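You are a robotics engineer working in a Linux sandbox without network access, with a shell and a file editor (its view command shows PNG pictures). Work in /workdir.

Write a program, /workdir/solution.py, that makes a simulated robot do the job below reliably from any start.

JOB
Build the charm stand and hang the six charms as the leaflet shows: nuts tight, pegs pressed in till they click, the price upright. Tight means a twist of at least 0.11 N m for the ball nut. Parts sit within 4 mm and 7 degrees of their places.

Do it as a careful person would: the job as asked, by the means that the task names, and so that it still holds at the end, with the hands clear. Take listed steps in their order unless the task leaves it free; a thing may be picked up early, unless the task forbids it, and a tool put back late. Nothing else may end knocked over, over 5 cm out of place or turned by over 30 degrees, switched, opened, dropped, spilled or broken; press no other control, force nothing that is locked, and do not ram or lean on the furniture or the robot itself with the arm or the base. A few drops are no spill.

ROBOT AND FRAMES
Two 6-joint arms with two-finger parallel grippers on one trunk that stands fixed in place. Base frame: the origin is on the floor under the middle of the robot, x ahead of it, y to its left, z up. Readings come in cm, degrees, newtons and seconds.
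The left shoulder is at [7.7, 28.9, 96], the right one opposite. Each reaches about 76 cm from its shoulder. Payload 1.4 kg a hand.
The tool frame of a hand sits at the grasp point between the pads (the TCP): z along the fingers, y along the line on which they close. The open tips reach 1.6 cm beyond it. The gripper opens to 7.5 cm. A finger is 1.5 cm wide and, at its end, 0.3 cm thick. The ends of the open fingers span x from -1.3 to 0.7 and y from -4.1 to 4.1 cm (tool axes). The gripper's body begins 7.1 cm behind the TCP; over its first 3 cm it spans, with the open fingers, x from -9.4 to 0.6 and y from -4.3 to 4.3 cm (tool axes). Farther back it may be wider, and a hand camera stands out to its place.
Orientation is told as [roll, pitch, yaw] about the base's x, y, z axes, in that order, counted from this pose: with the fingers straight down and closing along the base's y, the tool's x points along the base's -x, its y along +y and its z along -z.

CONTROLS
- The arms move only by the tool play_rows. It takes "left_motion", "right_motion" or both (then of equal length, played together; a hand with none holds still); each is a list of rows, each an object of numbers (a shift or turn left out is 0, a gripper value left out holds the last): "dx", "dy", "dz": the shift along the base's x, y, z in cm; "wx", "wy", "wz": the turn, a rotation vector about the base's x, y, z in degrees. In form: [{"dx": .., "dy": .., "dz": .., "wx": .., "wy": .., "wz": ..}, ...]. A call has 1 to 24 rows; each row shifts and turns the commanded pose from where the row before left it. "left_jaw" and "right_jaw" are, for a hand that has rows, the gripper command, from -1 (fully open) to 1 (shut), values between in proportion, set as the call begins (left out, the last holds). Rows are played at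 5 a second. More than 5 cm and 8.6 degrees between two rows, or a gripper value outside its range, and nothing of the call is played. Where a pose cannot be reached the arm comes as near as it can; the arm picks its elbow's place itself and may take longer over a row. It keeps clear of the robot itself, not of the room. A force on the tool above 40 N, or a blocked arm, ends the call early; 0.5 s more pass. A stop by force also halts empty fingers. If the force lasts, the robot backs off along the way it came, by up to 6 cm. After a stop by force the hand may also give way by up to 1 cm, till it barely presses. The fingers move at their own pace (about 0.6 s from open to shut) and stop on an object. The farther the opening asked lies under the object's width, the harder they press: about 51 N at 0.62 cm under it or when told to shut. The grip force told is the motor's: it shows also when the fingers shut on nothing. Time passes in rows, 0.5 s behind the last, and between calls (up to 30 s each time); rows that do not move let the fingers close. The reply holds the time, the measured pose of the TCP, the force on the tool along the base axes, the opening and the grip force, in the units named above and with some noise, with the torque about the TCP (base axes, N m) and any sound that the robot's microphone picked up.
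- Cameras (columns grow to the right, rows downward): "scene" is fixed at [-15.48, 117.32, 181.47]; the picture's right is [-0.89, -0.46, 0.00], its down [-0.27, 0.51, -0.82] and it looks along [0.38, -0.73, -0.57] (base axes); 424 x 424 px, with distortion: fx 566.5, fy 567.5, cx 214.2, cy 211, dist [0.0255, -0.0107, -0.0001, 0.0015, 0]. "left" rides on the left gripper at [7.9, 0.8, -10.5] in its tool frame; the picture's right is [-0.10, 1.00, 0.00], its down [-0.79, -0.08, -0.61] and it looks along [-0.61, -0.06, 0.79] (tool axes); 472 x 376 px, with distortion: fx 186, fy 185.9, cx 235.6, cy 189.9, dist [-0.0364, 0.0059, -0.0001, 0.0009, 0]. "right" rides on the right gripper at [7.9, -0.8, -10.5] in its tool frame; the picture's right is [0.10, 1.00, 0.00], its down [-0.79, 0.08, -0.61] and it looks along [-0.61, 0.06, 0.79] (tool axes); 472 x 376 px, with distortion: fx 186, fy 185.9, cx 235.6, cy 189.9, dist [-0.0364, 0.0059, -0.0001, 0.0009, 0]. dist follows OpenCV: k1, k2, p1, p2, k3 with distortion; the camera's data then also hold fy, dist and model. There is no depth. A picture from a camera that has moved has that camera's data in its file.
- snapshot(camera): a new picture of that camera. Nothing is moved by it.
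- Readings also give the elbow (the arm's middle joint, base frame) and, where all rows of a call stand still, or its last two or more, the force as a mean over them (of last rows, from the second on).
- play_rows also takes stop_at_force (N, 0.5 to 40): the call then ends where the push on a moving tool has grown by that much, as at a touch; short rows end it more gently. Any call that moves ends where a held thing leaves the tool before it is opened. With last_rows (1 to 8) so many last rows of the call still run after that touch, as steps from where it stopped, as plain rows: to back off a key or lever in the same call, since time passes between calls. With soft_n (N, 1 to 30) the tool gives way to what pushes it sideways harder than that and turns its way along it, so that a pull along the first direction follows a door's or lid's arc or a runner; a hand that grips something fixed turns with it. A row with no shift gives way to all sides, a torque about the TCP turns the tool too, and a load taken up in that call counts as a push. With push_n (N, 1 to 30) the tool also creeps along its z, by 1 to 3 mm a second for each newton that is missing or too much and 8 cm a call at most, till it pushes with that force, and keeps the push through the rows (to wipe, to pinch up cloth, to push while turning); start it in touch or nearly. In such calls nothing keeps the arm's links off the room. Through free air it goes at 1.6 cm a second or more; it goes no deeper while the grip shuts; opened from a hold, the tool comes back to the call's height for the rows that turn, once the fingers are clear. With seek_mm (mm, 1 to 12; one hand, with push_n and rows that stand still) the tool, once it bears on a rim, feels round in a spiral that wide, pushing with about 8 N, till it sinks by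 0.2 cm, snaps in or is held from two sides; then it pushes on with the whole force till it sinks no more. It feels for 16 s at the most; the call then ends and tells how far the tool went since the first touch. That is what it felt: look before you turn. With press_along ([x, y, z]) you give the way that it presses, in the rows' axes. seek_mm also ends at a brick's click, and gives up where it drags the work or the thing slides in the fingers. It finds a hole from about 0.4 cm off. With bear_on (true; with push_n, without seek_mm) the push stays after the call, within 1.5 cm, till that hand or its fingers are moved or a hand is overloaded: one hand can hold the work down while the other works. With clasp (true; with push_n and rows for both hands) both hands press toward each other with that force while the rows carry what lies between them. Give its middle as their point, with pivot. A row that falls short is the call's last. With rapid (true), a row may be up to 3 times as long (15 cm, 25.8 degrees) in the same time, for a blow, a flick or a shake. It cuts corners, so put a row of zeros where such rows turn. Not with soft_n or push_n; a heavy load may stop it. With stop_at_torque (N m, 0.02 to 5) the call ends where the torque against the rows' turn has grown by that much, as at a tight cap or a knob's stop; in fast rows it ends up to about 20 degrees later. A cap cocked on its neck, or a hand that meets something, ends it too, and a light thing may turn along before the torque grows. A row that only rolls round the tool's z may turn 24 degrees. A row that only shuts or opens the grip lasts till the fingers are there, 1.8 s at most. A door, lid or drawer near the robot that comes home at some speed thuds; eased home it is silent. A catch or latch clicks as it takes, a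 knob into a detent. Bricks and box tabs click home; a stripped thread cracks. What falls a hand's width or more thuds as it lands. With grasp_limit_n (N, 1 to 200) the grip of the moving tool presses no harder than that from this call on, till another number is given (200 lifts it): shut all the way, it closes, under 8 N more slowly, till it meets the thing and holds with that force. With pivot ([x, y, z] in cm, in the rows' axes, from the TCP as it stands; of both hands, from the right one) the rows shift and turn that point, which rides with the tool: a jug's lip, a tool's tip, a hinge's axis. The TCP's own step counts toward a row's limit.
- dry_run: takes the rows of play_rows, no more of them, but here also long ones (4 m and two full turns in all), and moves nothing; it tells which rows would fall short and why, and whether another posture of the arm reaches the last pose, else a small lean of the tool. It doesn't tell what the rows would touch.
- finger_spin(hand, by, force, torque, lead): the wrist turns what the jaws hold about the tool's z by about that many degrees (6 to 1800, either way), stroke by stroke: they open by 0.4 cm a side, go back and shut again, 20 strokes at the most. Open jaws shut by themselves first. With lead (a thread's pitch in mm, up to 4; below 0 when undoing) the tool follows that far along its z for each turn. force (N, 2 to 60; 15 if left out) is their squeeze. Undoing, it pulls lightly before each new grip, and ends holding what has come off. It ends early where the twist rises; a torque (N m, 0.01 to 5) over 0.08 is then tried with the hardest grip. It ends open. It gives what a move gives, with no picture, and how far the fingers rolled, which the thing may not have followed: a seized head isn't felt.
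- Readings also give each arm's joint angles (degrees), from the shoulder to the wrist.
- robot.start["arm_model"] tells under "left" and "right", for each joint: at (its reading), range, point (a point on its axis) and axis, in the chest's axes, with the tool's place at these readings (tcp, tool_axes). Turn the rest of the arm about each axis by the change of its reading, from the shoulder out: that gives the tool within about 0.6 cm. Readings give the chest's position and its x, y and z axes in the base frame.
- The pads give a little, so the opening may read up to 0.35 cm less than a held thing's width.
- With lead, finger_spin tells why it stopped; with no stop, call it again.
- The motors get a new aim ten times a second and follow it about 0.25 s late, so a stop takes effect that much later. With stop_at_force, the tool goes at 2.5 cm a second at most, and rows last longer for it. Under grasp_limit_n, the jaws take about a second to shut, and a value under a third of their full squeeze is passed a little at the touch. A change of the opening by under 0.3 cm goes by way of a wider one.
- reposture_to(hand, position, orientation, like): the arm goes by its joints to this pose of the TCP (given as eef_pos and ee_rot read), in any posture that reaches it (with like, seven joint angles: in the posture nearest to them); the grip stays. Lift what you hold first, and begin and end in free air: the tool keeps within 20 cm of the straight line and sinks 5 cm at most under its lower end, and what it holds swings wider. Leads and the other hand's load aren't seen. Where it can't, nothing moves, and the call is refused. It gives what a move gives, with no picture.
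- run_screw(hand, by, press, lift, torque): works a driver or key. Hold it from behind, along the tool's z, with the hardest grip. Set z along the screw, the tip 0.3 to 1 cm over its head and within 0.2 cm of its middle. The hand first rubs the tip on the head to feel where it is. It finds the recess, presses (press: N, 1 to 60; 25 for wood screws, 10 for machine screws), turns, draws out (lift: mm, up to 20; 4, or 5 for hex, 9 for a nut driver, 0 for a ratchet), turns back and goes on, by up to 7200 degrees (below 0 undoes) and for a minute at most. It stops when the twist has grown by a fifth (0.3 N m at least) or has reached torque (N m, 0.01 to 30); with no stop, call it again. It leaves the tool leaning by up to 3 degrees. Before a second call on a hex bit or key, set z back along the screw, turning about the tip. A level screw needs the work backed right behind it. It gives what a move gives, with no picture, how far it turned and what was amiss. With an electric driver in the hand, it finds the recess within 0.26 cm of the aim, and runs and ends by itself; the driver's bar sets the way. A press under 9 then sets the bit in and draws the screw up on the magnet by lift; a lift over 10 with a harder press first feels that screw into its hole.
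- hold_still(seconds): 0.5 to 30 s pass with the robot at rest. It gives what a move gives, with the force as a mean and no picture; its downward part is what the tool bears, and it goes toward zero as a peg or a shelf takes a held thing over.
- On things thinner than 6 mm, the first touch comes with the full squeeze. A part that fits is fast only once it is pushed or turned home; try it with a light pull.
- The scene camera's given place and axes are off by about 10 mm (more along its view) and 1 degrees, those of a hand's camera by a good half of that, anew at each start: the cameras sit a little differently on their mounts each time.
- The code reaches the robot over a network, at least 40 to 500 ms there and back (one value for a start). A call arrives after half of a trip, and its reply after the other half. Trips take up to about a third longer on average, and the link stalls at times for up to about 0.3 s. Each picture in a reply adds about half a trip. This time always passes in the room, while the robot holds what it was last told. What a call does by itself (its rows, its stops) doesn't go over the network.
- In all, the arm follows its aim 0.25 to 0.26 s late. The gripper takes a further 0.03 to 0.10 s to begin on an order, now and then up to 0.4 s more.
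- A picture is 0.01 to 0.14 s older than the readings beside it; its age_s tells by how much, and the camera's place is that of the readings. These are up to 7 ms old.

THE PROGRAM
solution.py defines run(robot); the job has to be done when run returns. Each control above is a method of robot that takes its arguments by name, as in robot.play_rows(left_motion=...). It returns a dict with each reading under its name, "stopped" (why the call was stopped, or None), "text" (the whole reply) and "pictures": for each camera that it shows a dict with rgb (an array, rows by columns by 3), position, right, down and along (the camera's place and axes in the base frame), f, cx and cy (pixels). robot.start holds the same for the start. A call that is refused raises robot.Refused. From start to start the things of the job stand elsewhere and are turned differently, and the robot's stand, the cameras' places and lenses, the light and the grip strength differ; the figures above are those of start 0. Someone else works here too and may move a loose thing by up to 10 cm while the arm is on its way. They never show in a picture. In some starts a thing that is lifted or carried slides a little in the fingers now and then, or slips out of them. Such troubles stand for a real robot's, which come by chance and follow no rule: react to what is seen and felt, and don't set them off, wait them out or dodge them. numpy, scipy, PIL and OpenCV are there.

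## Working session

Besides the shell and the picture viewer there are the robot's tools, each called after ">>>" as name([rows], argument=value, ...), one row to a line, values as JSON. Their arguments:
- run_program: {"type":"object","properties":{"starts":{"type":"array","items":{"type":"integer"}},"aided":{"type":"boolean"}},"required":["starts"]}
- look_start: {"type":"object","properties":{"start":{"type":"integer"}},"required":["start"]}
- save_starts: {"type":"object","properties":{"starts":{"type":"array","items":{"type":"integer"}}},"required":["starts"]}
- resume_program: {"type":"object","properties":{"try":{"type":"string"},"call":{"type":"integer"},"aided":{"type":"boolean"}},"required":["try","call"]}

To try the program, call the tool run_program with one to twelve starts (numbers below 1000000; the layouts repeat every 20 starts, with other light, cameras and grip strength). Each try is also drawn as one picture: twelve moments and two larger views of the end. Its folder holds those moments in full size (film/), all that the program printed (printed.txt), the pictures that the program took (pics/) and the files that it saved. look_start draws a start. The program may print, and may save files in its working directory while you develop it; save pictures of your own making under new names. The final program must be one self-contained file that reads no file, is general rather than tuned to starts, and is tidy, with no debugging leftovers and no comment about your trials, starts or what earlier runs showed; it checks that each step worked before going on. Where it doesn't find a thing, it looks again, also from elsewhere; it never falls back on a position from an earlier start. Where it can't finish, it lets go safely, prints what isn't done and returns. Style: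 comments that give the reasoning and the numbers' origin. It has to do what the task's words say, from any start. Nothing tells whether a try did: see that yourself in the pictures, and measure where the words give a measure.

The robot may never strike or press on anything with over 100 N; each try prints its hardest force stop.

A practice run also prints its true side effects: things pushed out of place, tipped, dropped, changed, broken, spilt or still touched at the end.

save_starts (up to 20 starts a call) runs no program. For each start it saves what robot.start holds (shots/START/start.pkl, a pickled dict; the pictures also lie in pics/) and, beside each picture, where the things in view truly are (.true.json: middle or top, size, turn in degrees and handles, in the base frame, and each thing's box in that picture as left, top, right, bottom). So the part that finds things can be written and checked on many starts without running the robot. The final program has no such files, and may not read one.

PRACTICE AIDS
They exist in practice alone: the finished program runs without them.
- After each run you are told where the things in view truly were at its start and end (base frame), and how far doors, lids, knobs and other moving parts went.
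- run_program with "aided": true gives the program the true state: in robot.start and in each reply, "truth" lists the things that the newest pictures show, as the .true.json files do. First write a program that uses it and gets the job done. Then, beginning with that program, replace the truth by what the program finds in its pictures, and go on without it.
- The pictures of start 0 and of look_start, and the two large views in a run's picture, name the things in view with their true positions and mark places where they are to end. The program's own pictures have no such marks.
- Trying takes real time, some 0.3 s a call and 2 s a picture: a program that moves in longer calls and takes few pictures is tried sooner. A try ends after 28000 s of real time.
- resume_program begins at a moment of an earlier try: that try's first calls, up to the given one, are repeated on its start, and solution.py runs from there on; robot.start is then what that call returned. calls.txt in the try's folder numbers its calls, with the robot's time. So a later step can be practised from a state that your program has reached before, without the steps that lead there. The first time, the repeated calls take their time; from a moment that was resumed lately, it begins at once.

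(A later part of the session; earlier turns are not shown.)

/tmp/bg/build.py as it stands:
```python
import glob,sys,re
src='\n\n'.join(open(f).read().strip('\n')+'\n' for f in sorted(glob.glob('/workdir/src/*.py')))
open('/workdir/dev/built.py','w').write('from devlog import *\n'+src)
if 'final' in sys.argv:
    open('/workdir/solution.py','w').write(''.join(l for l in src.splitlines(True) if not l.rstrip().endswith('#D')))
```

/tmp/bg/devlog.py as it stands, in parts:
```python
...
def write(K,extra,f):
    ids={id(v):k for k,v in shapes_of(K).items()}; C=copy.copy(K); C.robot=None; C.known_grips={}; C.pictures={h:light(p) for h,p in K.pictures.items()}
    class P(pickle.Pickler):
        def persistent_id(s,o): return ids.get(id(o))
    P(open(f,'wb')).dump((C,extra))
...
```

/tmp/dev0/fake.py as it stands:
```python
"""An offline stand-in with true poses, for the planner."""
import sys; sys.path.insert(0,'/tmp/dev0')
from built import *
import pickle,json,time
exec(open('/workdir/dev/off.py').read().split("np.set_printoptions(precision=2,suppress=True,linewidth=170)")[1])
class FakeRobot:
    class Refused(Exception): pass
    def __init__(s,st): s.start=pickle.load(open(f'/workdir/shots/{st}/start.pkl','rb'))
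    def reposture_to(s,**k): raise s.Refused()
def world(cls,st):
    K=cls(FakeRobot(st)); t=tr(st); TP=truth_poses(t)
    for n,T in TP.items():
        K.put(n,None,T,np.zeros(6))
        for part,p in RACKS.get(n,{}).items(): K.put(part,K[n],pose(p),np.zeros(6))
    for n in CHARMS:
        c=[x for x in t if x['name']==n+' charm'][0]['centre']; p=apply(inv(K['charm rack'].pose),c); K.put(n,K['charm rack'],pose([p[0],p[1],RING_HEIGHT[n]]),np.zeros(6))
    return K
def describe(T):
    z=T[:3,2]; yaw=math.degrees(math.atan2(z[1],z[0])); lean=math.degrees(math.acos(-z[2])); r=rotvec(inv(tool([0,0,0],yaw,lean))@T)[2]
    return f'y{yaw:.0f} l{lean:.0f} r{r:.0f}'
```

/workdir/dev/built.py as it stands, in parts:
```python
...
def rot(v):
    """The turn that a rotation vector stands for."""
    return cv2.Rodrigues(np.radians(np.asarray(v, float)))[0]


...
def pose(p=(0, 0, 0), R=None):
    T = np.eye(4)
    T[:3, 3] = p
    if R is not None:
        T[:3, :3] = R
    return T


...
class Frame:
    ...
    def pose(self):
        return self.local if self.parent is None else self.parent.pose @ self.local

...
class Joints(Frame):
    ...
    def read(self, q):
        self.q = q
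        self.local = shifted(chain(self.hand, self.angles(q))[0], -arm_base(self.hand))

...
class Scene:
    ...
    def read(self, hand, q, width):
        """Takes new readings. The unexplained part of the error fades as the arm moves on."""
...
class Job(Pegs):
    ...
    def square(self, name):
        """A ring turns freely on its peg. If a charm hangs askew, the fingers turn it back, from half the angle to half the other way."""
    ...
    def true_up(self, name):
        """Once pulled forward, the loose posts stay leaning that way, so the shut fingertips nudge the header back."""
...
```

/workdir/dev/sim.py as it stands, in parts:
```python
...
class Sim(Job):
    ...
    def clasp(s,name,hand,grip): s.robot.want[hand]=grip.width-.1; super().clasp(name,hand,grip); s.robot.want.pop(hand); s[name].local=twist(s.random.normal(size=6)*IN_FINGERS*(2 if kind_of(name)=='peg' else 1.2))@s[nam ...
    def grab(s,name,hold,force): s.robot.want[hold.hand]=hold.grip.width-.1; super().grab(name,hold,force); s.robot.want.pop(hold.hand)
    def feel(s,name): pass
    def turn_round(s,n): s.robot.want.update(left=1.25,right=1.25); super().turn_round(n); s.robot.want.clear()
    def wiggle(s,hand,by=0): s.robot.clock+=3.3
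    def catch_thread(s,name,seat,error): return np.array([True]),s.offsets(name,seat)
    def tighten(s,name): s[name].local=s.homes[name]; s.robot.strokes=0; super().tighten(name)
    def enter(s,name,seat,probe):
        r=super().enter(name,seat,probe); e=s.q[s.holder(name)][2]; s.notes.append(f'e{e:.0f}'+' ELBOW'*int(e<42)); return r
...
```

```bash
cd /workdir; cat src/60_grips.py; cat src/30_parts.py
```

```text
# ---------------------------------------------------------------- choosing grips
# The stand is near the end of the arms' reach, so a grip that lifts a part often can't fit
# it. All grips are tried at both ends, and where none does for both, the part changes hands.

Grip = namedtuple("Grip", "pose width cost taken", defaults=[False])  # the tool's pose in the part's frame
Hold = namedtuple("Hold", "cost hand grip turn approach")             # a grip on the part, turned in itself
GAP = 2.0    # the fingers come and go this much wider than the part
APPROACH = 4.0
LIFT = 3.5 * Z  # frees every part from its rack
CHANGE = 2.0    # what a change of hands costs, against the strain of a hold


def grips_at(point, axis, width, cost=0.0, depths=(0.0,)):
    """All grips that close along an axis, with the point that far beyond the middle of the pads."""
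    for y, z, depth in itertools.product((axis, -axis), circle(axis, 72 if 0 < abs(axis[2]) < 0.5 else 36)[0], depths):
        R = np.column_stack([np.cross(y, z), y, z])
        yield Grip(pose(point - R @ [-0.35 + 0.45 * depth, 0, depth], R), width, cost + 0.5 * depth)


def spins(axis, count):
    return np.array([pose(R=rot(axis * 360 * i / count)) for i in range(count)])


# Where each kind of part may be held: point, closing axis, width, cost and depths. From the front the
# header is held by its upper rear and lower front edge, so that the lower finger slopes up over the pegs.
GRIP_PLACES = {
    "post": [((0, 0, z), Y, 1.8, cost, (0.0, 0.7, 1.2)) for z, cost in ((4, 0), (5.5, 0), (6.6, 0.1), (7.5, 0.2), (11.9, 0.6))],
    "rail": [((0, y, 1.6), X, 1.8, abs(y) / 8, (0.6,)) for y in (0, 3.5, -3.5)]
    + [((0, y, 1.2), Z, RAIL_HEIGHT, abs(y) / 4) for y in (0, 2, -2)],
    "nut": [((0, 0, 1.3), Y, 2.6, 0, (1.1,)), ((0, 0, 1.55), rot(15 * X) @ Y, 2.6, 2, (1.1,))],
    "price": [((0, 0, 3.6), Y, 6.0, 0.5, (0.3,)), ((0, 0, 3.8), X, 0.5, 0, (0.6,))]
    + [((0, y, 3.4), X, 0.5, 0.5, (0.6,)) for y in (2, -2)],
    "header": [((0, y, 3.3), X, 1.0, abs(y) / 5, (0.4,)) for y in (0, 4.6, -4.6)]
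    + [((0, y, HEADER_HEIGHT / 2), rot(20 * Y) @ Z, 4.57, abs(y) / 5, (0.7,)) for y in (0, 1.5, -1.5)],
    "peg": [((x, 0, 0), Y, 1.4, cost, (1.15,)) for x, cost in ((-4.3, 0), (-4.65, 1))],
    "charm": [((0, 0, 0), rot(tilt * X) @ Y, 2 * RING, abs(tilt) / 12, (0.6,)) for tilt in (0, 24, -24)]
    + [((0, 0, -3.5), X, 0.8, 1, (0.6,))],
}
# A part that has fallen flat can only be pinched with the very tips, a charm at its widest.
TIP_PLACES = {"post": [((0, 0, z), Y, 1.8, 0, (1.2,)) for z in (2, 9.5)], "peg": [((-4.2, 0, 0), Y, 1.4, 0, (1.35,))],
              "rail": [((0, 0, 1.2), Z, RAIL_HEIGHT, 0, (1.1,))], "price": [((0, 0, 2.4), Y, 6.0, 0, (1.5,))],
              "header": [((0, y, HEADER_HEIGHT / 2), Z, HEADER_HEIGHT, abs(y) / 5, (1.3,)) for y in (0, 2, -2)],
              **{name: [((0, 0, z), Y, 2 * y, 0, (1.35,))] for name, outline in charm_outlines().items()
                 for y, z in [max(map(tuple, outline))]}}
# The turns that leave a part looking the same.
SYMMETRY = {"post": spins(Z, 4), "rail": spins(Z, 1), "nut": spins(Z, 24), "price": spins(Z, 1),
            "header": spins(Z, 1), "peg": spins(X, 24), "charm": spins(Z, 2)}


def strain(spare):
    """The cost of a posture that is that near to the end of a joint's range."""
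    return np.maximum(1 - spare / 25, 0) ** 2 * 3


def cheapest(starts, ends):
    """The best pair of holds with the same hand and grip, or None."""
    pairs = [(a, b) for a in starts for b in ends if a.hand == b.hand and a.grip is b.grip]
    return min(pairs, key=lambda pair: pair[0].cost + pair[1].cost, default=None)


def grips_of(holds):
    return list({id(hold.grip): hold.grip for hold in holds}.values())


class Grips(Routes):
    """Finds the grips that reach, and the chain of them from where a part is to where it goes."""

    def __init__(self, robot):
        super().__init__(robot)
        self.known_grips = {}
        self.whim = 0.0                # after a failure, chance has this much say in the choice of a hold
        self.spots = np.zeros((0, 3))  # places on the table that are known to be free

    def grips(self, name, tips=False):
        """The grips in which nothing but the pads touches the part."""
        shape = self[name].shape
        if (shape, tips) not in self.known_grips:
            part = Obstacles([(shape, np.eye(4))])
            places = TIP_PLACES[name if name in CHARMS else kind_of(name)] if tips else GRIP_PLACES[kind_of(name)]
            self.known_grips[shape, tips] = [
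                grip for place in places for grip in grips_at(*place)
                if part.room(self.gripper("left", grip.pose, grip.width + 0.5)) > 0.12
                and part.room(self.gripper("left", grip.pose, 0)[:1]) > 0.7]
        return self.known_grips[shape, tips]

    def holds(self, name, place, out, grips=None, hands=HANDS, dislike=None, slack=GAP):
        """The ways to hold a part at a place and all along the shift out, the cheapest first.

        There has to be room for the fingers to open by slack. A grip that is yet to be taken needs more to spare."""
        grips = grips or self.grips(name)
        turns = SYMMETRY[kind_of(name)]
        others = self.obstacles(HANDS, [self[name]])
        part = Obstacles([(self[name].shape, place)])
        poses = (place @ turns)[None] @ np.array([grip.pose for grip in grips])[:, None]
        corners = np.vstack([apply(T, shape.corners) for shape, T in self.gripper("left", np.eye(4), 3)])
        above = (poses[..., 2, :3] @ corners.T).min(-1) + poses[..., 2, 3] > TABLE
        found = []
        for hand in hands:
            q = self.aim_at(hand, poses)
            spare = np.minimum(leeway(q), leeway(self.aim_at(hand, pose(out) @ poses)))
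            costs = strain(spare) + strain((q[..., 2] - JOINT_MIN[2]) / 2) + (dislike(hand, poses) if dislike else 0)
            for grip, row, cost, fine in zip(grips, poses, costs, spare * above):
                fine = fine > (2 if grip.taken else 7)
                for i in np.flatnonzero(fine)[np.argsort(cost[fine])[:10]]:
                    room, approach = self.way_in(hand, row[i], grip, slack, out, others, part)
                    if approach is not None:
                        total = cost[i] + grip.cost + 4 * (1 - room) ** 2 + self.whim * self.random.random()
                        found.append(Hold(total, hand, grip, turns[i], approach))
                        break
        return sorted(found, key=lambda hold: hold.cost)

    def starts(self, name):
        """The holds in which a part can be picked up."""
        holds = self.holds(name, self[name].pose, LIFT)
        if holds or self[name].parent or kind_of(name) == "nut":
            return holds
        return self.holds(name, self[name].pose, LIFT, self.grips(name, tips=True))

    def way_in(self, hand, T, grip, slack, out, others, part):
        """The room that the open hand has at T, and the best shift by which to come and go, if there is one."""
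        opening, least = min(grip.width + slack, OPEN), -0.05 if grip.taken else 0.2
        room = others.room(self.arm(hand, self.aim_at(hand, T), opening))
        if room > least:
            shut = [others.room(self.gripper(hand, shifted(T, shift), grip.width)) for shift in (out, 0)]
            room = min(room, shut[0], shut[1] + 0.1)
        if room > least:
            for approach in (-T[:3, 2], unit(unit(out) - T[:3, 2]), unit(out)):
                approach = APPROACH * unit(approach - (approach @ T[:3, 1]) * T[:3, 1])
                steps = [self.gripper(hand, shifted(T, share * approach), opening) for share in (0.4, 1)]
                if norm(approach) > 1 and leeway(self.aim_at(hand, shifted(T, approach))) > 15 * least and all(
                        others.room(step) > room - 0.1 and part.room(step) > least * slack for step in steps):
                    return room, approach
        return 0, None

    def meeting(self, name, giver, given, taken, margin):
        """Where in the air the other hand can take the part over with the grip taken, or None."""
        taker = OTHER[giver]

        part = Obstacles([(self[name].shape, np.eye(4))])
        for hand, still, other in ((giver, given, taken), (taker, taken, given)):
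            holding = Obstacles(self.gripper(hand, still.pose, still.width))
            if holding.room(self.gripper(OTHER[hand], other.pose, other.width)) < margin:
                return None
            for back in (0, 1.5, APPROACH):
                step = self.gripper(OTHER[hand], other.pose @ pose(-back * Z), min(other.width + GAP, OPEN))
                if holding.room(step) < margin or part.room(step) < margin / 2:
                    return None
        places = np.tile(np.eye(4), (2500, 1, 1))
        places[:, :3, :3] = Rotation.random(len(places), random_state=self.random).as_matrix()
        places[:, :3, 3] = self.random.uniform([34, -12, 86], [52, 12, 108], (len(places), 3))
        places = places @ pose(-given.pose[:3, 3])
        postures = [self.aim_at(hand, places @ grip.pose @ pose(-back * Z))
                    for back in (0, APPROACH) for hand, grip in ((giver, given), (taker, taken))]
        spare = np.min([leeway(q) for q in postures], 0)
        others = self.obstacles(HANDS, [self[name]])
        for i in np.argsort(-spare)[:min((spare > 8).sum(), 12)]:
            arms = self.arm(giver, postures[0][i], given.width), self.arm(taker, postures[1][i], OPEN)
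            if others.room([*arms[0], *arms[1], (self[name].shape, places[i])], 3) > 2.5 and all(
                    Obstacles(a[:2]).room(b, 3) > 2.5 for a, b in (arms, arms[::-1])):
                return places[i]
        return None

    def passes(self, name, starts, ends, dearest=np.inf, margin=0.8):
        """The cheapest start, and a grip and place at which the other hand takes over for one of the ends."""
        pairs = [(a, b) for a in starts for b in ends if a.hand != b.hand and a.cost + b.cost < dearest]
        turns = SYMMETRY[kind_of(name)]
        for start, end in sorted(pairs, key=lambda pair: pair[0].cost + pair[1].cost)[:3000]:
            for turn in turns[::math.ceil(len(turns) / 4)]:
                taken = end.grip._replace(pose=turn @ end.grip.pose)
                place = self.meeting(name, start.hand, start.grip, taken, margin)
                if place is not None:
                    return start, taken, place
        return None

    def resting_places(self, name):
        """Where a nut or a peg can be left for a moment: on what, and its pose there."""
        if kind_of(name) == "nut":
            return [(None, pose(spot)) for spot in self.spots[self.clearance(self.spots + Z, [self[name]]) > 4]]
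        rack = self["peg rack"]
        taken = [peg.local[1, 3] for peg in self.family(rack)[1:]]
        return [(rack, pose(p)) for p in RACKS["peg rack"].values() if all(abs(p[1] - y) > 1 for y in taken)]

    def relay(self, name, starts, ends):
        """A start, and a hold and a place at which it can be set down and taken up again for one of the ends."""
        best = np.inf, None
        for base, local in self.resting_places(name):
            place = base.pose @ local if base else local
            pairs = [cheapest(holds, self.holds(name, place, LIFT, grips_of(holds))) if holds else None for holds in (starts, ends)]
            if all(pairs):
                cost = sum(hold.cost for pair in pairs for hold in pair)
                best = min(best, (cost, (*pairs[0], (base, local))), key=lambda pair: pair[0])
        return best[1]

    def chain_of(self, name, starts, ends):
        """The hold to begin with, and the first change of grip after it with its place, if one is needed."""
        direct = cheapest(starts, ends)
        if kind_of(name) in ("nut", "peg"):  # they are too small for four fingers
            found = None if direct else self.relay(name, starts, ends)
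        else:
            found = self.passes(name, starts, ends, direct[0].cost + direct[1].cost - CHANGE if direct else np.inf)
        if found or direct:
            return found or (direct[0], None, None)
        found = starts and starts[0].grip.taken and self.passes(name, starts, ends, margin=0.45)
        # There and back again, by way of any grip from which an end can be taken.
        for i, hand in itertools.product(self.random.permutation(len(self.grips(name)))[:150], HANDS):
            if found:
                return found
            middle = [Hold(0, hand, self.grips(name)[i], None, None)]
            found = self.passes(name, middle, [end for end in ends if end.hand != hand][:5]) and self.passes(name, starts[:5], middle)
        found = found or self.passes(name, starts, ends, margin=0.3)
        if not found:
            raise Failed("no way to hold it")
        return found
# ---------------------------------------------------------------- the kit
# The sizes come from fitting these shapes to close pictures of the parts. A part's x
# points to the back of the stand, its y to the left as seen from the front, its z up.

# A material's colour is (log R/G, log G/B) relative to the table's, how far that may stray
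# along and across its hue, and the range of its lightness (log G) relative to the table's.
COLOURS = {
    "walnut": (0.26, 0.20, 0.13, 0.055, -1.9, -0.40),
    "oak": (0.18, 0.27, 0.11, 0.040, -1.6, 0.25),
    "birch": (0.125, 0.225, 0.10, 0.040, -1.3, 0.25),
    "teal": (-0.52, 0.07, 0.25, 0.090, -1.2, 0.30),
    "star": (0.21, 0.95, 0.48, 0.110, -1.3, 0.30),
    "flower": (0.44, -0.08, 0.20, 0.085, -1.5, 0.10),
    "cloud": (-0.28, -0.35, 0.27, 0.110, -1.7, 0.10),
    "butterfly": (0.31, -0.36, 0.24, 0.110, -2.0, -0.20),
    "tree": (-0.28, 0.56, 0.30, 0.120, -1.5, 0.10),
    "house": (0.78, 0.21, 0.32, 0.090, -2.0, -0.30),
    "black": (0.03, 0.04, 0.20, 0.130, -4.0, -0.90),
    "white": (0.03, 0.05, 0.14, 0.070, -3.0, 0.60),
    "steel": (0.01, 0.01, 0.16, 0.090, -3.0, 0.60),
}
M = {name: i for i, name in enumerate(COLOURS)}
PALETTE = np.array(list(COLOURS.values()), np.float32)
CHARMS = ("star", "flower", "cloud", "butterfly", "tree", "house")  # the leaflet's order, from the left

POSTS = ("post 0", "post 1")
PLINTH_TOP, POST_X, POST_Y, SLOT_X, SLOT_DEPTH = 1.8, 2.2, 14.2, -3.43, 1.1
SLOT_WALL = 1.27                              # from the slot to the plinth's front
TENON, POST, STUD = 1.6, 12.5, 3.3            # lengths of a post's three pieces
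RAIL_HEIGHT, PEG_PITCH, PEG_Z, DOWEL_Y = 2.4, 4.6, 1.3, 4.6
PIN, PEG_END = 1.2, -4.8                      # a peg's ends, from its shoulder
DOWEL, HEADER_HEIGHT, RING = 1.5, 4.5, 1.4    # RING is the outer radius of a charm's ring
RING_HEIGHT = {"star": 5.6, "flower": 5.6, "cloud": 4.8, "butterfly": 5.5, "tree": 5.5, "house": 5.5}
CHARM_SLOTS = [(x, y) for x in (-9.0, 0.0, 9.0) for y in (2.8, -2.8)]
WEIGHT = {"plinth": 3.4, "post": 0.45, "rail": 0.9, "header": 0.35, "price": 0.1}  # newtons, from the arm's sag


def kind_of(name):
    return "charm" if name in CHARMS else name.rstrip(" 0123456789")


def peg_y(i):
    return (2.5 - i) * PEG_PITCH


def lobes(circles, middle):
    """The outline of overlapping (y, z, radius) circles, all round a point within them."""
    t = np.radians(np.arange(0, 360, 10))
    rays = np.column_stack([np.cos(t), np.sin(t)])
    c = np.array(circles)
    along = rays @ (c[:, :2] - middle).T
    square = along ** 2 - ((c[:, :2] - middle) ** 2).sum(1) + c[:, 2] ** 2
    return middle + rays * np.where(square > 0, along + np.sqrt(np.abs(square)), 0).max(1)[:, None]


def mirrored(half):
    """A whole outline from its side with y > 0, given from the bottom to the apex."""
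    return half + [(-y, z) for y, z in half[-2::-1]]


def charm_outlines():
    def round_middle(angle, radius):
        return radius * math.cos(math.radians(angle)), radius * math.sin(math.radians(angle)) - 3.45

    fifths = range(90, 450, 72)
    star = [round_middle(tip + angle, radius) for tip in fifths for angle, radius in ((-3, 1.62), (3, 1.62), (36, 0.82))]
    petals = [(*round_middle(tip, 1.05), 0.6) for tip in fifths]
    wings = [(s * y, z, r) for s in (1, -1) for y, z, r in ((0.78, -2.7, 0.82), (0.65, -4.15, 0.65))]
    puffs = [(y, -3.35, 0.68) for y in (-0.87, -0.45, 0, 0.45, 0.87)] + [(0, -2.65, 0.87)]
    return {"star": star,
            "flower": lobes(petals + [(0, -3.45, 0.9)], np.array([0, -3.45])),
            "cloud": lobes(puffs, np.array([0, -3.2])),
            "butterfly": lobes(wings + [(0, -3.3, 0.8)], np.array([0, -3.3])),
            "tree": mirrored([(1.6, -4.8), (0.75, -3.6), (1.2, -3.6), (0, -1.8)]),
            "house": mirrored([(1.2, -4.72), (1.2, -3.3), (1.56, -3.3), (0, -1.8)])}


def kit_shapes():
    walnut, oak, birch = M["walnut"], M["oak"], M["birch"]
    origin = np.zeros(3)
    plinth = Shape().box((-5, -16.2, 0), (5, 16.2, PLINTH_TOP), walnut).slot((SLOT_X, 0, PLINTH_TOP), 0.6, 6.13, walnut)
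    rail = Shape().box((-0.9, -16, 0), (0.9, 16, RAIL_HEIGHT), oak)
    header = Shape().box((-0.5, -6.2, 0), (0.5, 6.2, HEADER_HEIGHT), M["teal"])
    for s in (1, -1):
        plinth.slot((POST_X, s * POST_Y, PLINTH_TOP), 1.23, 1.23, walnut)
        rail.bore((0, s * POST_Y, RAIL_HEIGHT), Z, 0.32, oak).bore((0, s * DOWEL_Y, RAIL_HEIGHT), Z, 0.31, oak)
        header.lathe((0, s * DOWEL_Y, 0), Z, [(-DOWEL, 0.28), (0, 0.28)], walnut, (True, False))
    for i in range(6):
        rail.bore((-0.9, peg_y(i), PEG_Z), -X, 0.3, oak)
    post = Shape().box((-0.9, -0.9, 0), (0.9, 0.9, POST), M["white"]).box((-0.57, -0.57, -TENON), (0.57, 0.57, 0), oak)
    post.lathe(origin, Z, [(POST, 0.28), (POST + STUD, 0.28)], M["steel"], (False, True))
    peg = Shape().lathe(origin, X, [(0, 0.26), (PIN - 0.1, 0.26), (PIN, 0.2)], walnut, (False, True))
    peg.lathe(origin, X, [(-3.6, 0.41), (0, 0.41)], walnut, (False, True))
    peg.lathe(origin, X, [(PEG_END, 0.45), (-4.55, 0.7), (-3.85, 0.7), (-3.6, 0.45)], walnut)
    ball = [(1.1 + 1.3 * math.sin(a), 1.3 * math.cos(a)) for a in np.radians(np.linspace(-57.8, 67.4, 8))]
    charm_rack = Shape().box((-11, -5.5, 0), (11, 5.5, 2.0), birch)
    for x, y in CHARM_SLOTS:
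        charm_rack.slot((x, y, 2.0), 1.0, 3.5, birch)
    shapes = {"plinth": plinth, "rail": rail, "header": header, "post": post, "peg": peg, "charm rack": charm_rack,
              "nut": Shape().lathe(origin, Z, ball, walnut),
              "price": Shape().box((-0.25, -3, 0), (0.25, 3, 4.8), M["black"]),
              "kit rack": Shape().box((-2, -6.4, 0), (18.5, 6.4, 2.4), birch),
              "peg rack": Shape().box((-1.23, -12.5, 0), (1.23, 12.5, 1.35), birch)}
    for _, y, _ in RACKS["peg rack"].values():  # the ribs beside each groove
        shapes["peg rack"].solid(cuboid((-1.23, y - 0.75, 1.35), (1.23, y + 0.75, 1.75)), opaque=False)
    hoop = circle(X, 10)[0] * RING
    for name, outline in charm_outlines().items():
        shapes[name] = Shape().prism(outline, -0.4, 0.4, M[name], opaque=False)
        shapes[name].solid(cuboid((-0.4, -0.6, -4.0), (0.4, 0.6, -2.9)))
        shapes[name].solid(np.vstack([hoop - 0.12 * X, hoop + 0.12 * X]), opaque=False)
    return shapes


# What each rack holds, and where. The charms' slots are told apart by colour.
RACKS = {"kit rack": {"price": (0, 0, 1.3), "header": (8, 0, 2.4), "post 0": (16.5, 3.5, 2.4), "post 1": (16.5, -3.5, 2.4)},
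         "peg rack": {f"peg {i}": (2.19, (2.5 - i) * 4.2, 1.86) for i in range(6)}}

# A finger's two edges that stand out against the room in its own camera's picture, from
# the tip back, with y counted outward from the pad.
FINGER_OUTER = [(0.67, 0.12, 1.67), (0.67, 0.43, 0.01), (0.73, 0.67, -1.49), (0.74, 1.63, -3.79)]
FINGER_INNER = [(-0.33, 0.02, 1.78), (-1.79, 0.0, 0.13), (-4.1, 0.16, -2.49)]


def finger_shape(s):
    """The finger on the side s of the tool's y: a triangular plate that thins towards its tip."""
    def layers(*rows):
        return [(x, s * y, z) for z, back, inner, outer in rows for x in (back, 0.7) for y in (inner, outer)]

    shape = Shape().solid(layers((1.7, -0.4, 0, 0.2), (-1.5, -3.25, 0.05, 0.75)), spacing=0.45)
    shape.solid(layers((-1.5, -3.25, 0.05, 0.75), (-3, -4.9, 0.15, 1.4)))
    shape.solid(layers((-3, -4.9, 0.15, 1.4), (-4.5, -9.4, 0.2, 2.3), (-6, -9.4, 0.2, 2.6)), spacing=1.0)
    for edge, out in ((FINGER_OUTER, s * Y), (FINGER_INNER, -s * Y)):
        points = np.array(edge) * [1, s, 1]
            shape.straight(a, b, out + 3 * X - 3 * Z, out - 3 * X + 3 * Z, M["black"])
    return shape


def palm_shape():
    """The gripper's slides and motor, and the hand camera on its stalk."""
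    ring = circle(Z, 10)[0] * 3.0 - CRANK * X
    shape = Shape().solid(cuboid((-9.4, -4.6, -8.3), (0.6, 4.6, -5.8)), spacing=1.1)
    shape.solid(np.vstack([ring - 8.3 * Z, ring - 20 * Z]), spacing=1.4)
    shape.solid(cuboid((6.8, -2.0, -12.6), (9.6, 2.0, -9.7)), opaque=False, spacing=1.1)
    return shape.solid(cuboid((-1.5, -1, -11.6), (6.8, 1, -10.6)), opaque=False, spacing=1.1)
```

```bash
cd /workdir; python3 - <<'E'
import re
s=open('dev/sim.py').read()
s=s.replace("    def feel(s,name): pass\n","    def feel(s,name): pass\n    def square(s,n):\n        if n in ('star','house','cloud'): s[n].local=s.homes[n]@pose(R=rot([0,0,20 if n!='cloud' else -20]))\n        super().square(n); s.notes+=s.flaws; s.flaws=[]\n    def true_up(s,n): super().true_up(n); s.notes+=s.flaws; s.flaws=[]\n")
s=s.replace("def grab(s,name,hold,force): s.robot.want[hold.hand]=hold.grip.width-.1; super().grab(name,hold,force)","def grab(s,name,hold,*a): s.robot.want[hold.hand]=hold.grip.width-.1; super().grab(name,hold,*a)")
open('dev/sim.py','w').write(s)
E
python3 dev/build.py; head -20 dev/fake.py; rm -rf /tmp/bg; mkdir /tmp/bg; cp dev/*.py /tmp/bg/; cd /tmp/bg; grep -n "workdir/dev\|build.py" fake.py sim.py devlog.py | head
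```

```text
"""An offline stand-in with true poses, for the planner."""
import sys; sys.path.insert(0,'/workdir/dev')
import subprocess,os; os.environ.get("NOBUILD") or subprocess.run([sys.executable,"/workdir/dev/build.py"])
from built import *
import pickle,json,time
exec(open('/workdir/dev/off.py').read().split("np.set_printoptions(precision=2,suppress=True,linewidth=170)")[1])
class FakeRobot:
    class Refused(Exception): pass
    def __init__(s,st): s.start=pickle.load(open(f'/workdir/shots/{st}/start.pkl','rb'))
    def reposture_to(s,**k): raise s.Refused()
def world(cls,st):
    K=cls(FakeRobot(st)); t=tr(st); TP=truth_poses(t)
    for n,T in TP.items():
        K.put(n,None,T,np.zeros(6))
        for part,p in RACKS.get(n,{}).items(): K.put(part,K[n],pose(p),np.zeros(6))
    for n in CHARMS:
        c=[x for x in t if x['name']==n+' charm'][0]['centre']; p=apply(inv(K['charm rack'].pose),c); K.put(n,K['charm rack'],pose([p[0],p[1],RING_HEIGHT[n]]),np.zeros(6))
    return K
def describe(T):
    z=T[:3,2]; yaw=math.degrees(math.atan2(z[1],z[0])); lean=math.degrees(math.acos(-z[2])); r=rotvec(inv(tool([0,0,0],yaw,lean))@T)[2]
fake.py:2:import sys; sys.path.insert(0,'/workdir/dev')
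fake.py:3:import subprocess,os; os.environ.get("NOBUILD") or subprocess.run([sys.executable,"/workdir/dev/build.py"])
fake.py:6:exec(open('/workdir/dev/off.py').read().split("np.set_printoptions(precision=2,suppress=True,linewidth=170)")[1])
```

```bash
cd /workdir; for s in 33 26 28; do echo == $s; grep -E "STEP|LYING|SHOWS|FOUND|starts|REGAINED|GAVE|FAILED|LATE" runs/044_start$s/log.txt | cut -c1-190; done; cat dev/t4.py
```

```text
== 33
[11|18] STEP drop star
[34|53]   SHOWS star charm rack 25 0.08
[36|57]   LYING star 1.0 0.75 (array([ 41.72, -37.7 ,  76.4 ]), array([-117.18,   19.26,  117.18])) [(43.4, -37.7, 76.9, -110.0, 81)]
[38|62]   LYING star 1.1 0.79 (array([ 41.55, -37.92,  76.4 ]), array([-118.3 ,   17.39,  118.3 ])) [(43.4, -37.7, 76.9, -110.0, 81)]
[40|66]   SHOWS star None 44 0.77
[41|66]   SHOWS star None 44 0.77
[41|66] FOUND star [ 41.62 -37.82  76.54] [-113.53   19.74  119.07] [(43.4, -37.7, 76.9, -110.0, 81)]
[41|66] starts 0 []
[41|66] FAILED no start
[50|75] starts 0 []
[50|75] FAILED no start
[58|81] STEP drop peg 1
[80|120]   SHOWS peg 1 peg rack 67 0.0
[83|125]   LYING peg 1 0.87 0.87 (array([40.91,  1.49, 74.41]), array([-0.53,  4.98, 12.11])) [(31.2, -0.7, 75.2, -93.0, 90), (39.3, 0.6, 75.8, -76.0, 90), (50.5, 6.1, 74.6, -151.0, 86)]
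[86|138]   LYING peg 1 0.8 0.8 (array([40.54, -0.77, 74.41]), array([-0.56,  4.98, 12.85])) [(31.2, -0.7, 75.2, -93.0, 90), (39.3, 0.6, 75.8, -76.0, 90), (50.5, 6.1, 74.6, -151.0, 86)]
[88|145]   SHOWS peg 1 None 23 0.0
[90|148]   LYING peg 1 0.74 0.77 (array([51.35,  4.06, 74.41]), array([  2.57,   4.55, -58.88])) [(31.2, -0.7, 75.2, -93.0, 90), (39.3, 0.6, 75.8, -76.0, 90), (50.5, 6.1, 74.6, -151.0, 86)]
[93|160]   LYING peg 1 0.8 0.84 (array([50.99,  4.33, 74.41]), array([  2.77,   4.48, -63.5 ])) [(31.2, -0.7, 75.2, -93.0, 90), (39.3, 0.6, 75.8, -76.0, 90), (50.5, 6.1, 74.6, -151.0, 86)]
[95|166]   SHOWS peg 1 None 60 0.88
[98|175]   SHOWS peg 1 None 28 0.82
[98|175] FOUND peg 1 [51.14  4.12 74.42] [  2.26   3.71 -63.27] [(31.2, -0.7, 75.2, -93.0, 90), (39.3, 0.6, 75.8, -76.0, 90), (50.5, 6.1, 74.6, -151.0, 86)]
[98|175] starts 8 (np.float64(2.9177830400813978), 1.4)
[107|192] REGAINED peg 1 0.33 [(31.2, -0.7, 75.2, -93.0, 90), (39.3, 0.6, 75.8, -76.0, 90), (50.7, 6.1, 78.1, -154.0, 85)]
[112|208] STEP drop house
[137|250]   SHOWS house charm rack 30 0.0
[139|254]   LYING house 0.61 0.3 (array([ 50.98, -42.18,  76.4 ]), array([-110.83,   28.97,  110.83])) [(52.8, -42.7, 76.4, -122.0, 90)]
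[141|258]   LYING house 0.46 0.31 (array([ 55.26, -47.49,  76.4 ]), array([ 57.68,  75.95, -57.68])) [(52.8, -42.7, 76.4, -122.0, 90)]
[143|265]   LYING house 0.49 0.4 (array([ 56.08, -46.68,  76.4 ]), array([ 39.66,  83.52, -39.66])) [(52.8, -42.7, 76.4, -122.0, 90)]
[145|272]   LYING house 0.6 0.29 (array([ 50.75, -42.48,  76.4 ]), array([-108.24,   32.56,  108.24])) [(52.8, -42.7, 76.4, -122.0, 90)]
[147|277]   LYING house 0.56 0.44 (array([ 56.36, -47.09,  76.4 ]), array([ 40.29,  83.31, -40.29])) [(52.8, -42.7, 76.4, -122.0, 90)]
[149|283]   LYING house 0.56 0.34 (array([ 51.14, -41.96,  76.4 ]), array([-108.65,   32.  ,  108.65])) [(52.8, -42.7, 76.4, -122.0, 90)]
[151|287]   LYING house -inf 0.0 False [(52.8, -42.7, 76.4, -122.0, 90)]
[153|292]   LYING house 0.68 0.37 (array([ 55.65, -47.03,  76.4 ]), array([ 46.35,  81.08, -46.35])) [(52.8, -42.7, 76.4, -122.0, 90)]
[155|298]   LYING house 0.65 0.34 (array([ 50.77, -42.52,  76.4 ]), array([-108.06,   32.79,  108.06])) [(52.8, -42.7, 76.4, -122.0, 90)]
[157|303]   LYING house -inf 0.0 False [(52.8, -42.7, 76.4, -122.0, 90)]
[159|306]   LYING house 0.59 0.52 (array([ 51.28, -42.18,  76.4 ]), array([-104.73,   37.1 ,  104.73])) [(52.8, -42.7, 76.4, -122.0, 90)]
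[161|311]   LYING house 0.57 0.28 (array([ 51.56, -42.53,  76.4 ]), array([-108.01,   32.86,  108.01])) [(52.8, -42.7, 76.4, -122.0, 90)]
[163|315]   LYING house 0.44 0.32 (array([ 50.63, -42.1 ,  76.4 ]), array([-108.79,   31.81,  108.79])) [(52.8, -42.7, 76.4, -122.0, 90)]
[165|321]   LYING house -inf 0.0 False [(52.8, -42.7, 76.4, -122.0, 90)]
[167|325]   LYING house 0.29 0.27 (array([ 50.63, -43.07,  76.4 ]), array([-113.99,   24.32,  113.99])) [(52.8, -42.7, 76.4, -122.0, 90)]
[169|330]   LYING house 0.7 0.37 (array([ 55.71, -46.85,  76.4 ]), array([ 43.94,  82.  , -43.94])) [(52.8, -42.7, 76.4, -122.0, 90)]
[171|335]   LYING house 0.63 0.32 (array([ 50.74, -42.55,  76.4 ]), array([-108.25,   32.54,  108.25])) [(52.8, -42.7, 76.4, -122.0, 90)]
[173|340]   LYING house 0.59 0.41 (array([ 56.13, -46.89,  76.4 ]), array([ 40.17,  83.35, -40.17])) [(52.8, -42.7, 76.4, -122.0, 90)]
[175|346]   LYING house 0.6 0.29 (array([ 50.61, -42.85,  76.4 ]), array([-110.97,   28.78,  110.97])) [(52.8, -42.7, 76.4, -122.0, 90)]
[177|350]   LYING house -inf 0.0 False [(52.8, -42.7, 76.4, -122.0, 90)]
[178|355] LATE
== 26
[11|19] STEP drop peg 3
[35|62]   SHOWS peg 3 peg rack 65 0.02
[37|66]   LYING peg 3 0.7 0.71 (array([42.02, -3.16, 74.41]), array([ 0.21,  5.  , -4.84])) [(29.0, -12.1, 75.2, -91.0, 90), (39.8, 4.6, 75.8, -95.0, 90), (39.4, 0.4, 75.8, -95.0, 90)]
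[39|73]   LYING peg 3 0.76 0.76 (array([40.95, -4.76, 74.41]), array([ 0.19,  5.  , -4.35])) [(29.0, -12.1, 75.2, -91.0, 90), (39.8, 4.6, 75.8, -95.0, 90), (39.4, 0.4, 75.8, -95.0, 90)]
[41|79]   SHOWS peg 3 None 19 0.79
[43|84]   SHOWS peg 3 None 18 0.06
[43|84] FOUND peg 3 [40.79 -4.15 74.57] [ 0.3   7.19 -4.42] [(29.0, -12.1, 75.2, -91.0, 90), (39.8, 4.6, 75.8, -95.0, 90), (39.4, 0.4, 75.8, -95.0, 90)]
[43|84] starts 0 []
[43|84] FAILED no start
[53|99] starts 0 []
[53|99] FAILED no start
[61|106] STEP drop cloud
[83|151]   SHOWS cloud charm rack 12 0.0
[86|160]   SHOWS cloud charm rack 11 0.0
[88|164]   LYING cloud 0.89 0.8 (array([ 62.54, -40.08,  74.4 ]), array([ 0.68, 90.  , -0.68])) [(59.1, -39.3, 76.8, -62.0, 0)]
[90|169]   LYING cloud 0.52 0.51 (array([ 59.27, -36.91,  74.4 ]), array([-61.36,  74.  ,  61.36])) [(59.1, -39.3, 76.8, -62.0, 0)]
[92|174]   SHOWS cloud None 27 0.44
[93|174]   SHOWS cloud None 26 0.35
[93|174] FOUND cloud [ 59.16 -37.06  74.42] [-66.26  71.84  62.08] [(59.1, -39.3, 76.8, -62.0, 0)]
[93|174] starts 0 []
[93|174] FAILED no start
[104|193] starts 4 (np.float64(4.788058603794239), np.float64(3.0781578659210966))
[113|213] FAILED the fingers missed it
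[124|229] STEP drop price
[148|271]   SHOWS price kit rack 22 1.0
[152|283]   SHOWS price kit rack 20 0.85
[152|283] FOUND price [42.57 25.07 75.03] [  0.13  -0.87 -22.24] [(42.3, 25.6, 78.8, -113.0, 0)]
[152|283] starts 68 (np.float64(0.3), 0.5)
[164|307] REGAINED price 0.96 [(42.0, 25.8, 81.9, -113.0, 3)]
[168|319] STEP drop butterfly
[192|361]   SHOWS butterfly charm rack 32 0.0
[194|364]   LYING butterfly 0.6 0.48 (array([ 46.96, -31.81,  74.4 ]), array([ 26.92,  87.05, -26.92])) [(43.1, -29.0, 77.1, -62.0, 0)]
[194|364] LATE
== 28
[11|19] STEP drop flower
[35|56]   SHOWS flower charm rack 20 0.0
[37|59]   LYING flower 0.67 0.55 (array([ 42.04, -30.81,  74.4 ]), array([-45.47,  81.42,  45.47])) [(39.1, -34.8, 76.0, -90.0, 72)]
[39|64]   LYING flower 0.68 0.5 (array([ 43.09, -34.31,  74.4 ]), array([ 6.61, 89.82, -6.61])) [(39.1, -34.8, 76.0, -90.0, 72)]
[41|68]   SHOWS flower None 38 0.21
[42|68]   SHOWS flower None 37 0.24
[44|72]   LYING flower 0.41 0.31 (array([ 42.21, -34.05,  74.4 ]), array([-12.19,  89.4 ,  12.19])) [(39.1, -34.8, 76.0, -90.0, 72)]
[46|78]   LYING flower 0.8 0.61 (array([ 41.28, -30.63,  74.4 ]), array([-49.27,  79.88,  49.27])) [(39.1, -34.8, 76.0, -90.0, 72)]
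[48|84]   LYING flower 0.5 0.37 (array([ 42.21, -33.6 ,  74.4 ]), array([-4.66, 89.91,  4.66])) [(39.1, -34.8, 76.0, -90.0, 72)]
[50|90]   LYING flower 0.62 0.53 (array([ 41.08, -30.59,  74.4 ]), array([-51.43,  78.94,  51.43])) [(39.1, -34.8, 76.0, -90.0, 72)]
[52|95]   LYING flower 0.68 0.58 (array([ 41.2 , -31.05,  74.4 ]), array([-51.09,  79.09,  51.09])) [(39.1, -34.8, 76.0, -90.0, 72)]
[54|101]   SHOWS flower None 42 0.1
[56|104]   LYING flower -inf 0.0 False [(39.1, -34.8, 76.0, -90.0, 72)]
[58|108]   LYING flower 0.61 0.48 (array([ 43.02, -33.27,  74.4 ]), array([-12.74,  89.34,  12.74])) [(39.1, -34.8, 76.0, -90.0, 72)]
[60|113]   LYING flower 0.56 0.5 (array([ 41.91, -31.93,  74.4 ]), array([-31.88,  85.84,  31.88])) [(39.1, -34.8, 76.0, -90.0, 72)]
[62|118]   SHOWS flower None 45 0.16
[64|122]   LYING flower -inf 0.0 False [(39.1, -34.8, 76.0, -90.0, 72)]
[66|125]   LYING flower 0.38 0.32 (array([ 38.89, -38.33,  74.4 ]), array([ 77.04,  63.92, -77.04])) [(39.1, -34.8, 76.0, -90.0, 72)]
[68|131]   LYING flower -inf 0.0 False [(39.1, -34.8, 76.0, -90.0, 72)]
[70|135]   LYING flower -inf 0.0 False [(39.1, -34.8, 76.0, -90.0, 72)]
[72|140]   LYING flower 0.43 0.35 (array([ 42.61, -35.04,  74.4 ]), array([-6.02, 89.85,  6.02])) [(39.1, -34.8, 76.0, -90.0, 72)]
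[74|145]   LYING flower 0.49 0.3 (array([ 42.34, -31.7 ,  74.4 ]), array([-21.53,  88.12,  21.53])) [(39.1, -34.8, 76.0, -90.0, 72)]
[76|150]   LYING flower 0.74 0.47 (array([ 41.25, -30.64,  74.4 ]), array([-48.25,  80.3 ,  48.25])) [(39.1, -34.8, 76.0, -90.0, 72)]
[78|156]   LYING flower 0.8 0.68 (array([ 43.12, -33.68,  74.4 ]), array([ 3.57, 89.95, -3.57])) [(39.1, -34.8, 76.0, -90.0, 72)]
[80|162]   SHOWS flower None 59 0.24
[81|162]   SHOWS flower None 57 0.28
[84|171]   LYING flower 0.47 0.3 (array([ 42.05, -31.97,  74.4 ]), array([-26.15,  87.22,  26.15])) [(39.1, -34.8, 76.0, -90.0, 72)]
[86|175]   LYING flower 0.31 0.29 (array([ 41.67, -35.35,  74.4 ]), array([ 9.57, 89.63, -9.57])) [(39.1, -34.8, 76.0, -90.0, 72)]
[88|181]   LYING flower 0.58 0.5 (array([ 42.95, -34.36,  74.4 ]), array([ 3.13, 89.96, -3.13])) [(39.1, -34.8, 76.0, -90.0, 72)]
[90|187]   LYING flower 0.74 0.61 (array([ 41.85, -31.29,  74.4 ]), array([-38.01,  84.06,  38.01])) [(39.1, -34.8, 76.0, -90.0, 72)]
[92|192]   SHOWS flower None 57 0.53
[93|192]   SHOWS flower None 60 0.47
[93|192] FOUND flower [ 41.43 -31.2   74.5 ] [-47.24  91.03  35.46] [(39.1, -34.8, 76.0, -90.0, 72)]
[93|192] starts 0 []
[93|192] FAILED no start
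[103|205] starts 0 []
[103|205] FAILED no start
[111|211] STEP drop post 0
[135|252]   SHOWS post 0 kit rack 14 0.14
[137|259]   SHOWS post 0 kit rack 53 0.62
[139|262]   LYING post 0 0.55 0.6 (array([52.16, 32.58, 77.3 ]), array([ 24.96,  87.47, -24.96])) [(56.2, 36.3, 82.7, -80.0, 0), (60.5, 25.2, 83.5, -79.0, 0)]
[141|267]   LYING post 0 0.52 0.58 (array([55.96, 33.31, 77.3 ]), array([ 46.37,  81.07, -46.37])) [(56.2, 36.3, 82.7, -80.0, 0), (60.5, 25.2, 83.5, -79.0, 0)]
[143|272]   SHOWS post 0 None 59 0.32
[144|272]   SHOWS post 0 None 48 0.27
[146|277]   LYING post 0 0.52 0.57 (array([58.21, 33.41, 77.3 ]), array([-13.55,  89.26,  13.55])) [(56.2, 36.3, 82.7, -80.0, 0), (60.5, 25.2, 83.5, -79.0, 0)]
[148|284]   LYING post 0 0.47 0.52 (array([59.84, 34.05, 77.3 ]), array([-21.64,  88.1 ,  21.64])) [(56.2, 36.3, 82.7, -80.0, 0), (60.5, 25.2, 83.5, -79.0, 0)]
[150|289]   SHOWS post 0 None 43 0.05
[152|293]   LYING post 0 0.57 0.62 (array([41.64, 31.27, 74.9 ]), array([-54.74,  77.41,  54.74])) [(56.2, 36.3, 82.7, -80.0, 0), (60.5, 25.2, 83.5, -79.0, 0)]
[154|300]   LYING post 0 0.56 0.6 (array([49.33, 33.63, 77.3 ]), array([-8.41, 89.71,  8.41])) [(47.6, 34.8, 74.9, -80.0, 90), (60.5, 25.2, 83.5, -79.0, 0)]
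[156|304]   SHOWS post 0 None 57 0.93
[157|304]   SHOWS post 0 None 60 0.9
[157|304] FOUND post 0 [45.04 32.81 77.33] [-8.91 90.49  7.42] [(47.6, 34.8, 74.9, -80.0, 90), (60.5, 25.2, 83.5, -79.0, 0)]
[157|304] starts 8 (np.float64(3.0338608903706117), 1.8)
[159|307] FAILED it has been moved
[169|320] starts 88 (np.float64(1.2235938670958695), 1.8)
[176|333] FAILED the fingers missed it
[183|343] LATE
from fake import *
L.quiet=True
def load(run,n,cls=Fitting):
    K,(pic,tr_)=restore(f'/workdir/runs/{run}/o/{n}.pkl',cls(Still()))
    rgb=pic.rgb; p=Picture({'rgb':rgb,'f':pic.f[0],'fy':pic.f[1],'cx':pic.centre[0],'cy':pic.centre[1],'dist':pic.dist},pic.hand); K.balance(p)
    return K,p,tr_
if __name__=='__main__':
    run=sys.argv[1]; ns=list(map(int,sys.argv[2:]))
    K0,p0,_=load(run,ns[0]); h=p0.hand
    for n in ns:
        K,p,t=load(run,n)
        A=copy.deepcopy(K0); A.read(h,K.q[h],K.width[h]); A.cov*=0.0; A.cov+=1e-8*np.eye(len(A.cov))
        A.surprise=lambda th:np.zeros((6,6))
        A.doubt(A.joints[h],[.5,.5,.5,2,2,2])
        for th in A.things.values():
            if th.under(A.tools[h]): A.doubt(th,[.2,.2,.2,2,2,2])
        o=A.joints[h].offset.copy(); A.fit(p,list(A.things.values())); A.fit(p,list(A.things.values()))
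        print(n,'doff',A.joints[h].offset-o,'cmd-read',K.command[h]-K.q[h],'q',K.q[h].round(),'agree',round(A['plinth'].agreement,2),[x['centre'] for x in t if 'plinth' in x['name']])
```

```bash
cd /tmp/bg; sed -i "s#sys.path.insert(0,'/workdir/dev')#sys.path.insert(0,'/tmp/bg')#" fake.py; (NOBUILD=1 SKIP="left nut t,right nut t" nohup python3 sim.py 4 2 > /tmp/sim_a.txt 2>&1 &) ; cd /workdir; grep -n "LOOK" runs/044_start33/log.txt | sed -n 1,60p | cut -c1-60 | awk '{printf "%s %s %s; ", $1,$3,$4}'; echo; grep -n "LOOK" runs/044_start26/log.txt | cut -c1-60 | awk '{printf "%s %s %s; ", $1,$3,$4}'; echo;  grep -n "LOOK" runs/044_start28/log.txt | cut -c1-60 | awk '{printf "%s %s %s; ", $1,$3,$4}'; sed -n '/def search/,/^    def [a-z]*(/p' src/40_vision.py
```

```text
9:[5|6] 1 left; 11:[7|11] 2 right; 13:[9|15] 3 right; 16:[11|18] 4 left; 20:[13|23] 5 right; 22:[15|25] 6 right; 27:[19|30] 7 right; 29:[27|39] 8 left; 31:[28|39] 9 right; 32:[31|47] 10 left; 35:[32|47] 11 right; 37:[34|53] 12 right; 40:[36|57] 13 right; 43:[38|62] 14 right; 46:[40|66] 15 right; 48:[41|66] 16 right; 53:[46|71] 17 left; 54:[47|71] 18 right; 55:[49|75] 19 left; 58:[50|75] 20 right; 61:[55|81] 21 left; 64:[56|81] 22 right; 65:[57|81] 23 left; 68:[58|81] 24 right; 71:[60|90] 25 left; 74:[62|92] 26 left; 78:[66|97] 27 left; 81:[74|107] 28 left; 86:[75|107] 29 right; 87:[77|114] 30 left; 90:[78|114] 31 right; 92:[80|120] 32 right; 95:[83|125] 33 right; 98:[86|138] 34 left; 101:[88|145] 35 right; 103:[90|148] 36 left; 106:[93|160] 37 left; 109:[95|166] 38 left; 112:[98|175] 39 right; 116:[101|185] 40 left; 118:[103|187] 41 left; 122:[107|192] 42 left; 126:[114|213] 43 right; 128:[116|215] 44 right; 132:[121|221] 45 right; 137:[129|231] 46 left; 138:[130|231] 47 right; 139:[134|243] 48 left; 142:[135|243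] 49 right; 144:[137|250] 50 right; 147:[139|254] 51 right; 150:[141|258] 52 left; 152:[143|265] 53 right; 155:[145|272] 54 right; 157:[147|277] 55 right; 160:[149|283] 56 right; 163:[151|287] 57 left; 166:[153|292] 58 right; 169:[155|298] 59 right; 171:[157|303] 60 left; 
8:[5|6] 1 left; 10:[7|12] 2 right; 12:[9|16] 3 right; 14:[11|19] 4 left; 18:[13|25] 5 right; 21:[15|27] 6 right; 25:[20|35] 7 right; 27:[28|45] 8 left; 30:[29|45] 9 right; 34:[32|54] 10 left; 38:[33|54] 11 right; 40:[35|62] 12 right; 43:[37|66] 13 right; 46:[39|73] 14 right; 49:[41|79] 15 right; 52:[43|84] 16 left; 57:[48|89] 17 left; 59:[49|89] 18 right; 63:[52|99] 19 left; 68:[53|99] 20 right; 74:[58|106] 21 left; 78:[59|106] 22 right; 82:[60|106] 23 left; 86:[61|106] 24 right; 88:[63|116] 25 right; 91:[65|118] 26 right; 96:[69|124] 27 right; 102:[77|135] 28 left; 105:[78|135] 29 right; 109:[80|143] 30 left; 113:[81|143] 31 right; 115:[83|151] 32 right; 118:[86|160] 33 left; 121:[88|164] 34 right; 124:[90|169] 35 right; 127:[92|174] 36 right; 129:[93|174] 37 right; 136:[98|180] 38 left; 137:[99|180] 39 right; 141:[103|193] 40 left; 145:[104|193] 41 right; 147:[107|204] 42 right; 149:[109|206] 43 right; 157:[119|220] 44 left; 158:[120|220] 45 right; 162:[123|229] 46 left; 164:[124|229] 47 right; 166:[126|237] 48 left; 169:[128|239] 49 left; 173:[134|248] 50 left; 175:[142|258] 51 left; 178:[143|258] 52 right; 182:[145|265] 53 left; 184:[146|265] 54 right; 186:[148|271] 55 left; 189:[152|283] 56 right; 193:[156|296] 57 left; 196:[158|298] 58 left; 200:[164|307] 59 left; 204:[172|330] 60 right; 207:[174|332] 61 right; 211:[178|338] 62 right; 216:[186|350] 63 left; 218:[187|350] 64 right; 221:[189|355] 65 left; 223:[190|355] 66 right; 226:[192|361] 67 right; 229:[194|364] 68 right; 
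10:[5|6] 1 left; 13:[7|12] 2 right; 16:[9|16] 3 right; 18:[11|19] 4 left; 23:[13|24] 5 right; 26:[15|26] 6 right; 31:[20|32] 7 right; 34:[28|42] 8 left; 36:[29|42] 9 right; 39:[32|50] 10 left; 43:[33|50] 11 right; 45:[35|56] 12 right; 48:[37|59] 13 right; 51:[39|64] 14 right; 54:[41|68] 15 right; 56:[42|68] 16 right; 58:[44|72] 17 left; 62:[46|78] 18 right; 66:[48|84] 19 right; 68:[50|90] 20 right; 71:[52|95] 21 right; 74:[54|101] 22 right; 76:[56|104] 23 left; 78:[58|108] 24 right; 81:[60|113] 25 right; 84:[62|118] 26 right; 86:[64|122] 27 left; 88:[66|125] 28 left; 90:[68|131] 29 right; 92:[70|135] 30 left; 95:[72|140] 31 left; 98:[74|145] 32 right; 100:[76|150] 33 right; 103:[78|156] 34 right; 108:[80|162] 35 right; 111:[81|162] 36 right; 113:[84|171] 37 right; 116:[86|175] 38 left; 118:[88|181] 39 right; 121:[90|187] 40 right; 124:[92|192] 41 right; 126:[93|192] 42 right; 134:[98|197] 43 left; 137:[99|197] 44 right; 141:[102|205] 45 left; 145:[103|205] 46 right; 151:[108|211] 47 left; 154:[109|211] 48 right; 158:[110|211] 49 left; 161:[111|211] 50 right; 163:[113|220] 51 left; 165:[115|222] 52 left; 169:[120|229] 53 left; 171:[129|240] 54 left; 174:[130|240] 55 right; 178:[132|245] 56 left; 182:[133|245] 57 right; 184:[135|252] 58 left; 187:[137|259] 59 right; 190:[139|262] 60 left; 193:[141|267] 61 left; 196:[143|272] 62 left; 198:[144|272] 63 left; 201:[146|277] 64 left; 204:[148|284] 65 left; 207:[150|289] 66 left; 209:[152|293] 67 right; 212:[154|300] 68 left; 217:[156|304] 69 left; 219:[157|304] 70 left; 226:[159|307] 71 left; 230:[164|312] 72 left; 233:[165|312] 73 right; 238:[168|320] 74 left; 242:[169|320] 75 right; 245:[171|326] 76 left; 248:[173|328] 77 left; 253:[181|338] 78 left; 257:[182|338] 79 right;     def search(self, pic, things, places, headings):
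        """The best pose on the table for things[0] and what it carries, and its rating."""
        camera = self.eyes[pic.hand].pose
        to_camera = inv(camera)
        found = []
        for angle in headings:
            eye = rot([0, 0, -angle]) @ (camera[:3, 3] - places.mean(0))
            probes = self.probes(pic, things, things[0], 1.0, 40, eye)
            poses = np.tile(flat(0, 0, angle), (len(places), 1, 1))
            poses[:, :3, 3] = places
            rating = pic.rate(probes, to_camera @ poses)
            for _ in range(max(2, 6 // len(headings))):
                i = rating.argmax()
                found.append((rating[i], poses[i]))
                rating[np.linalg.norm(places - places[i], axis=1) < 0.9] = -1
        best = None, 0.0
        for _, T in sorted(found, key=lambda f: -f[0])[:6]:
            probes = self.probes(pic, things, things[0], 0.5, 90, apply(inv(T), camera[:3, 3]))
            T, rating = self.climb(pic, probes, to_camera @ T, [0.7, 0.7, 0, 0, 0, 3 * (len(headings) > 1)], 3, 80)
            best = max(best, (camera @ T, rating), key=lambda f: f[1])
        return best
```

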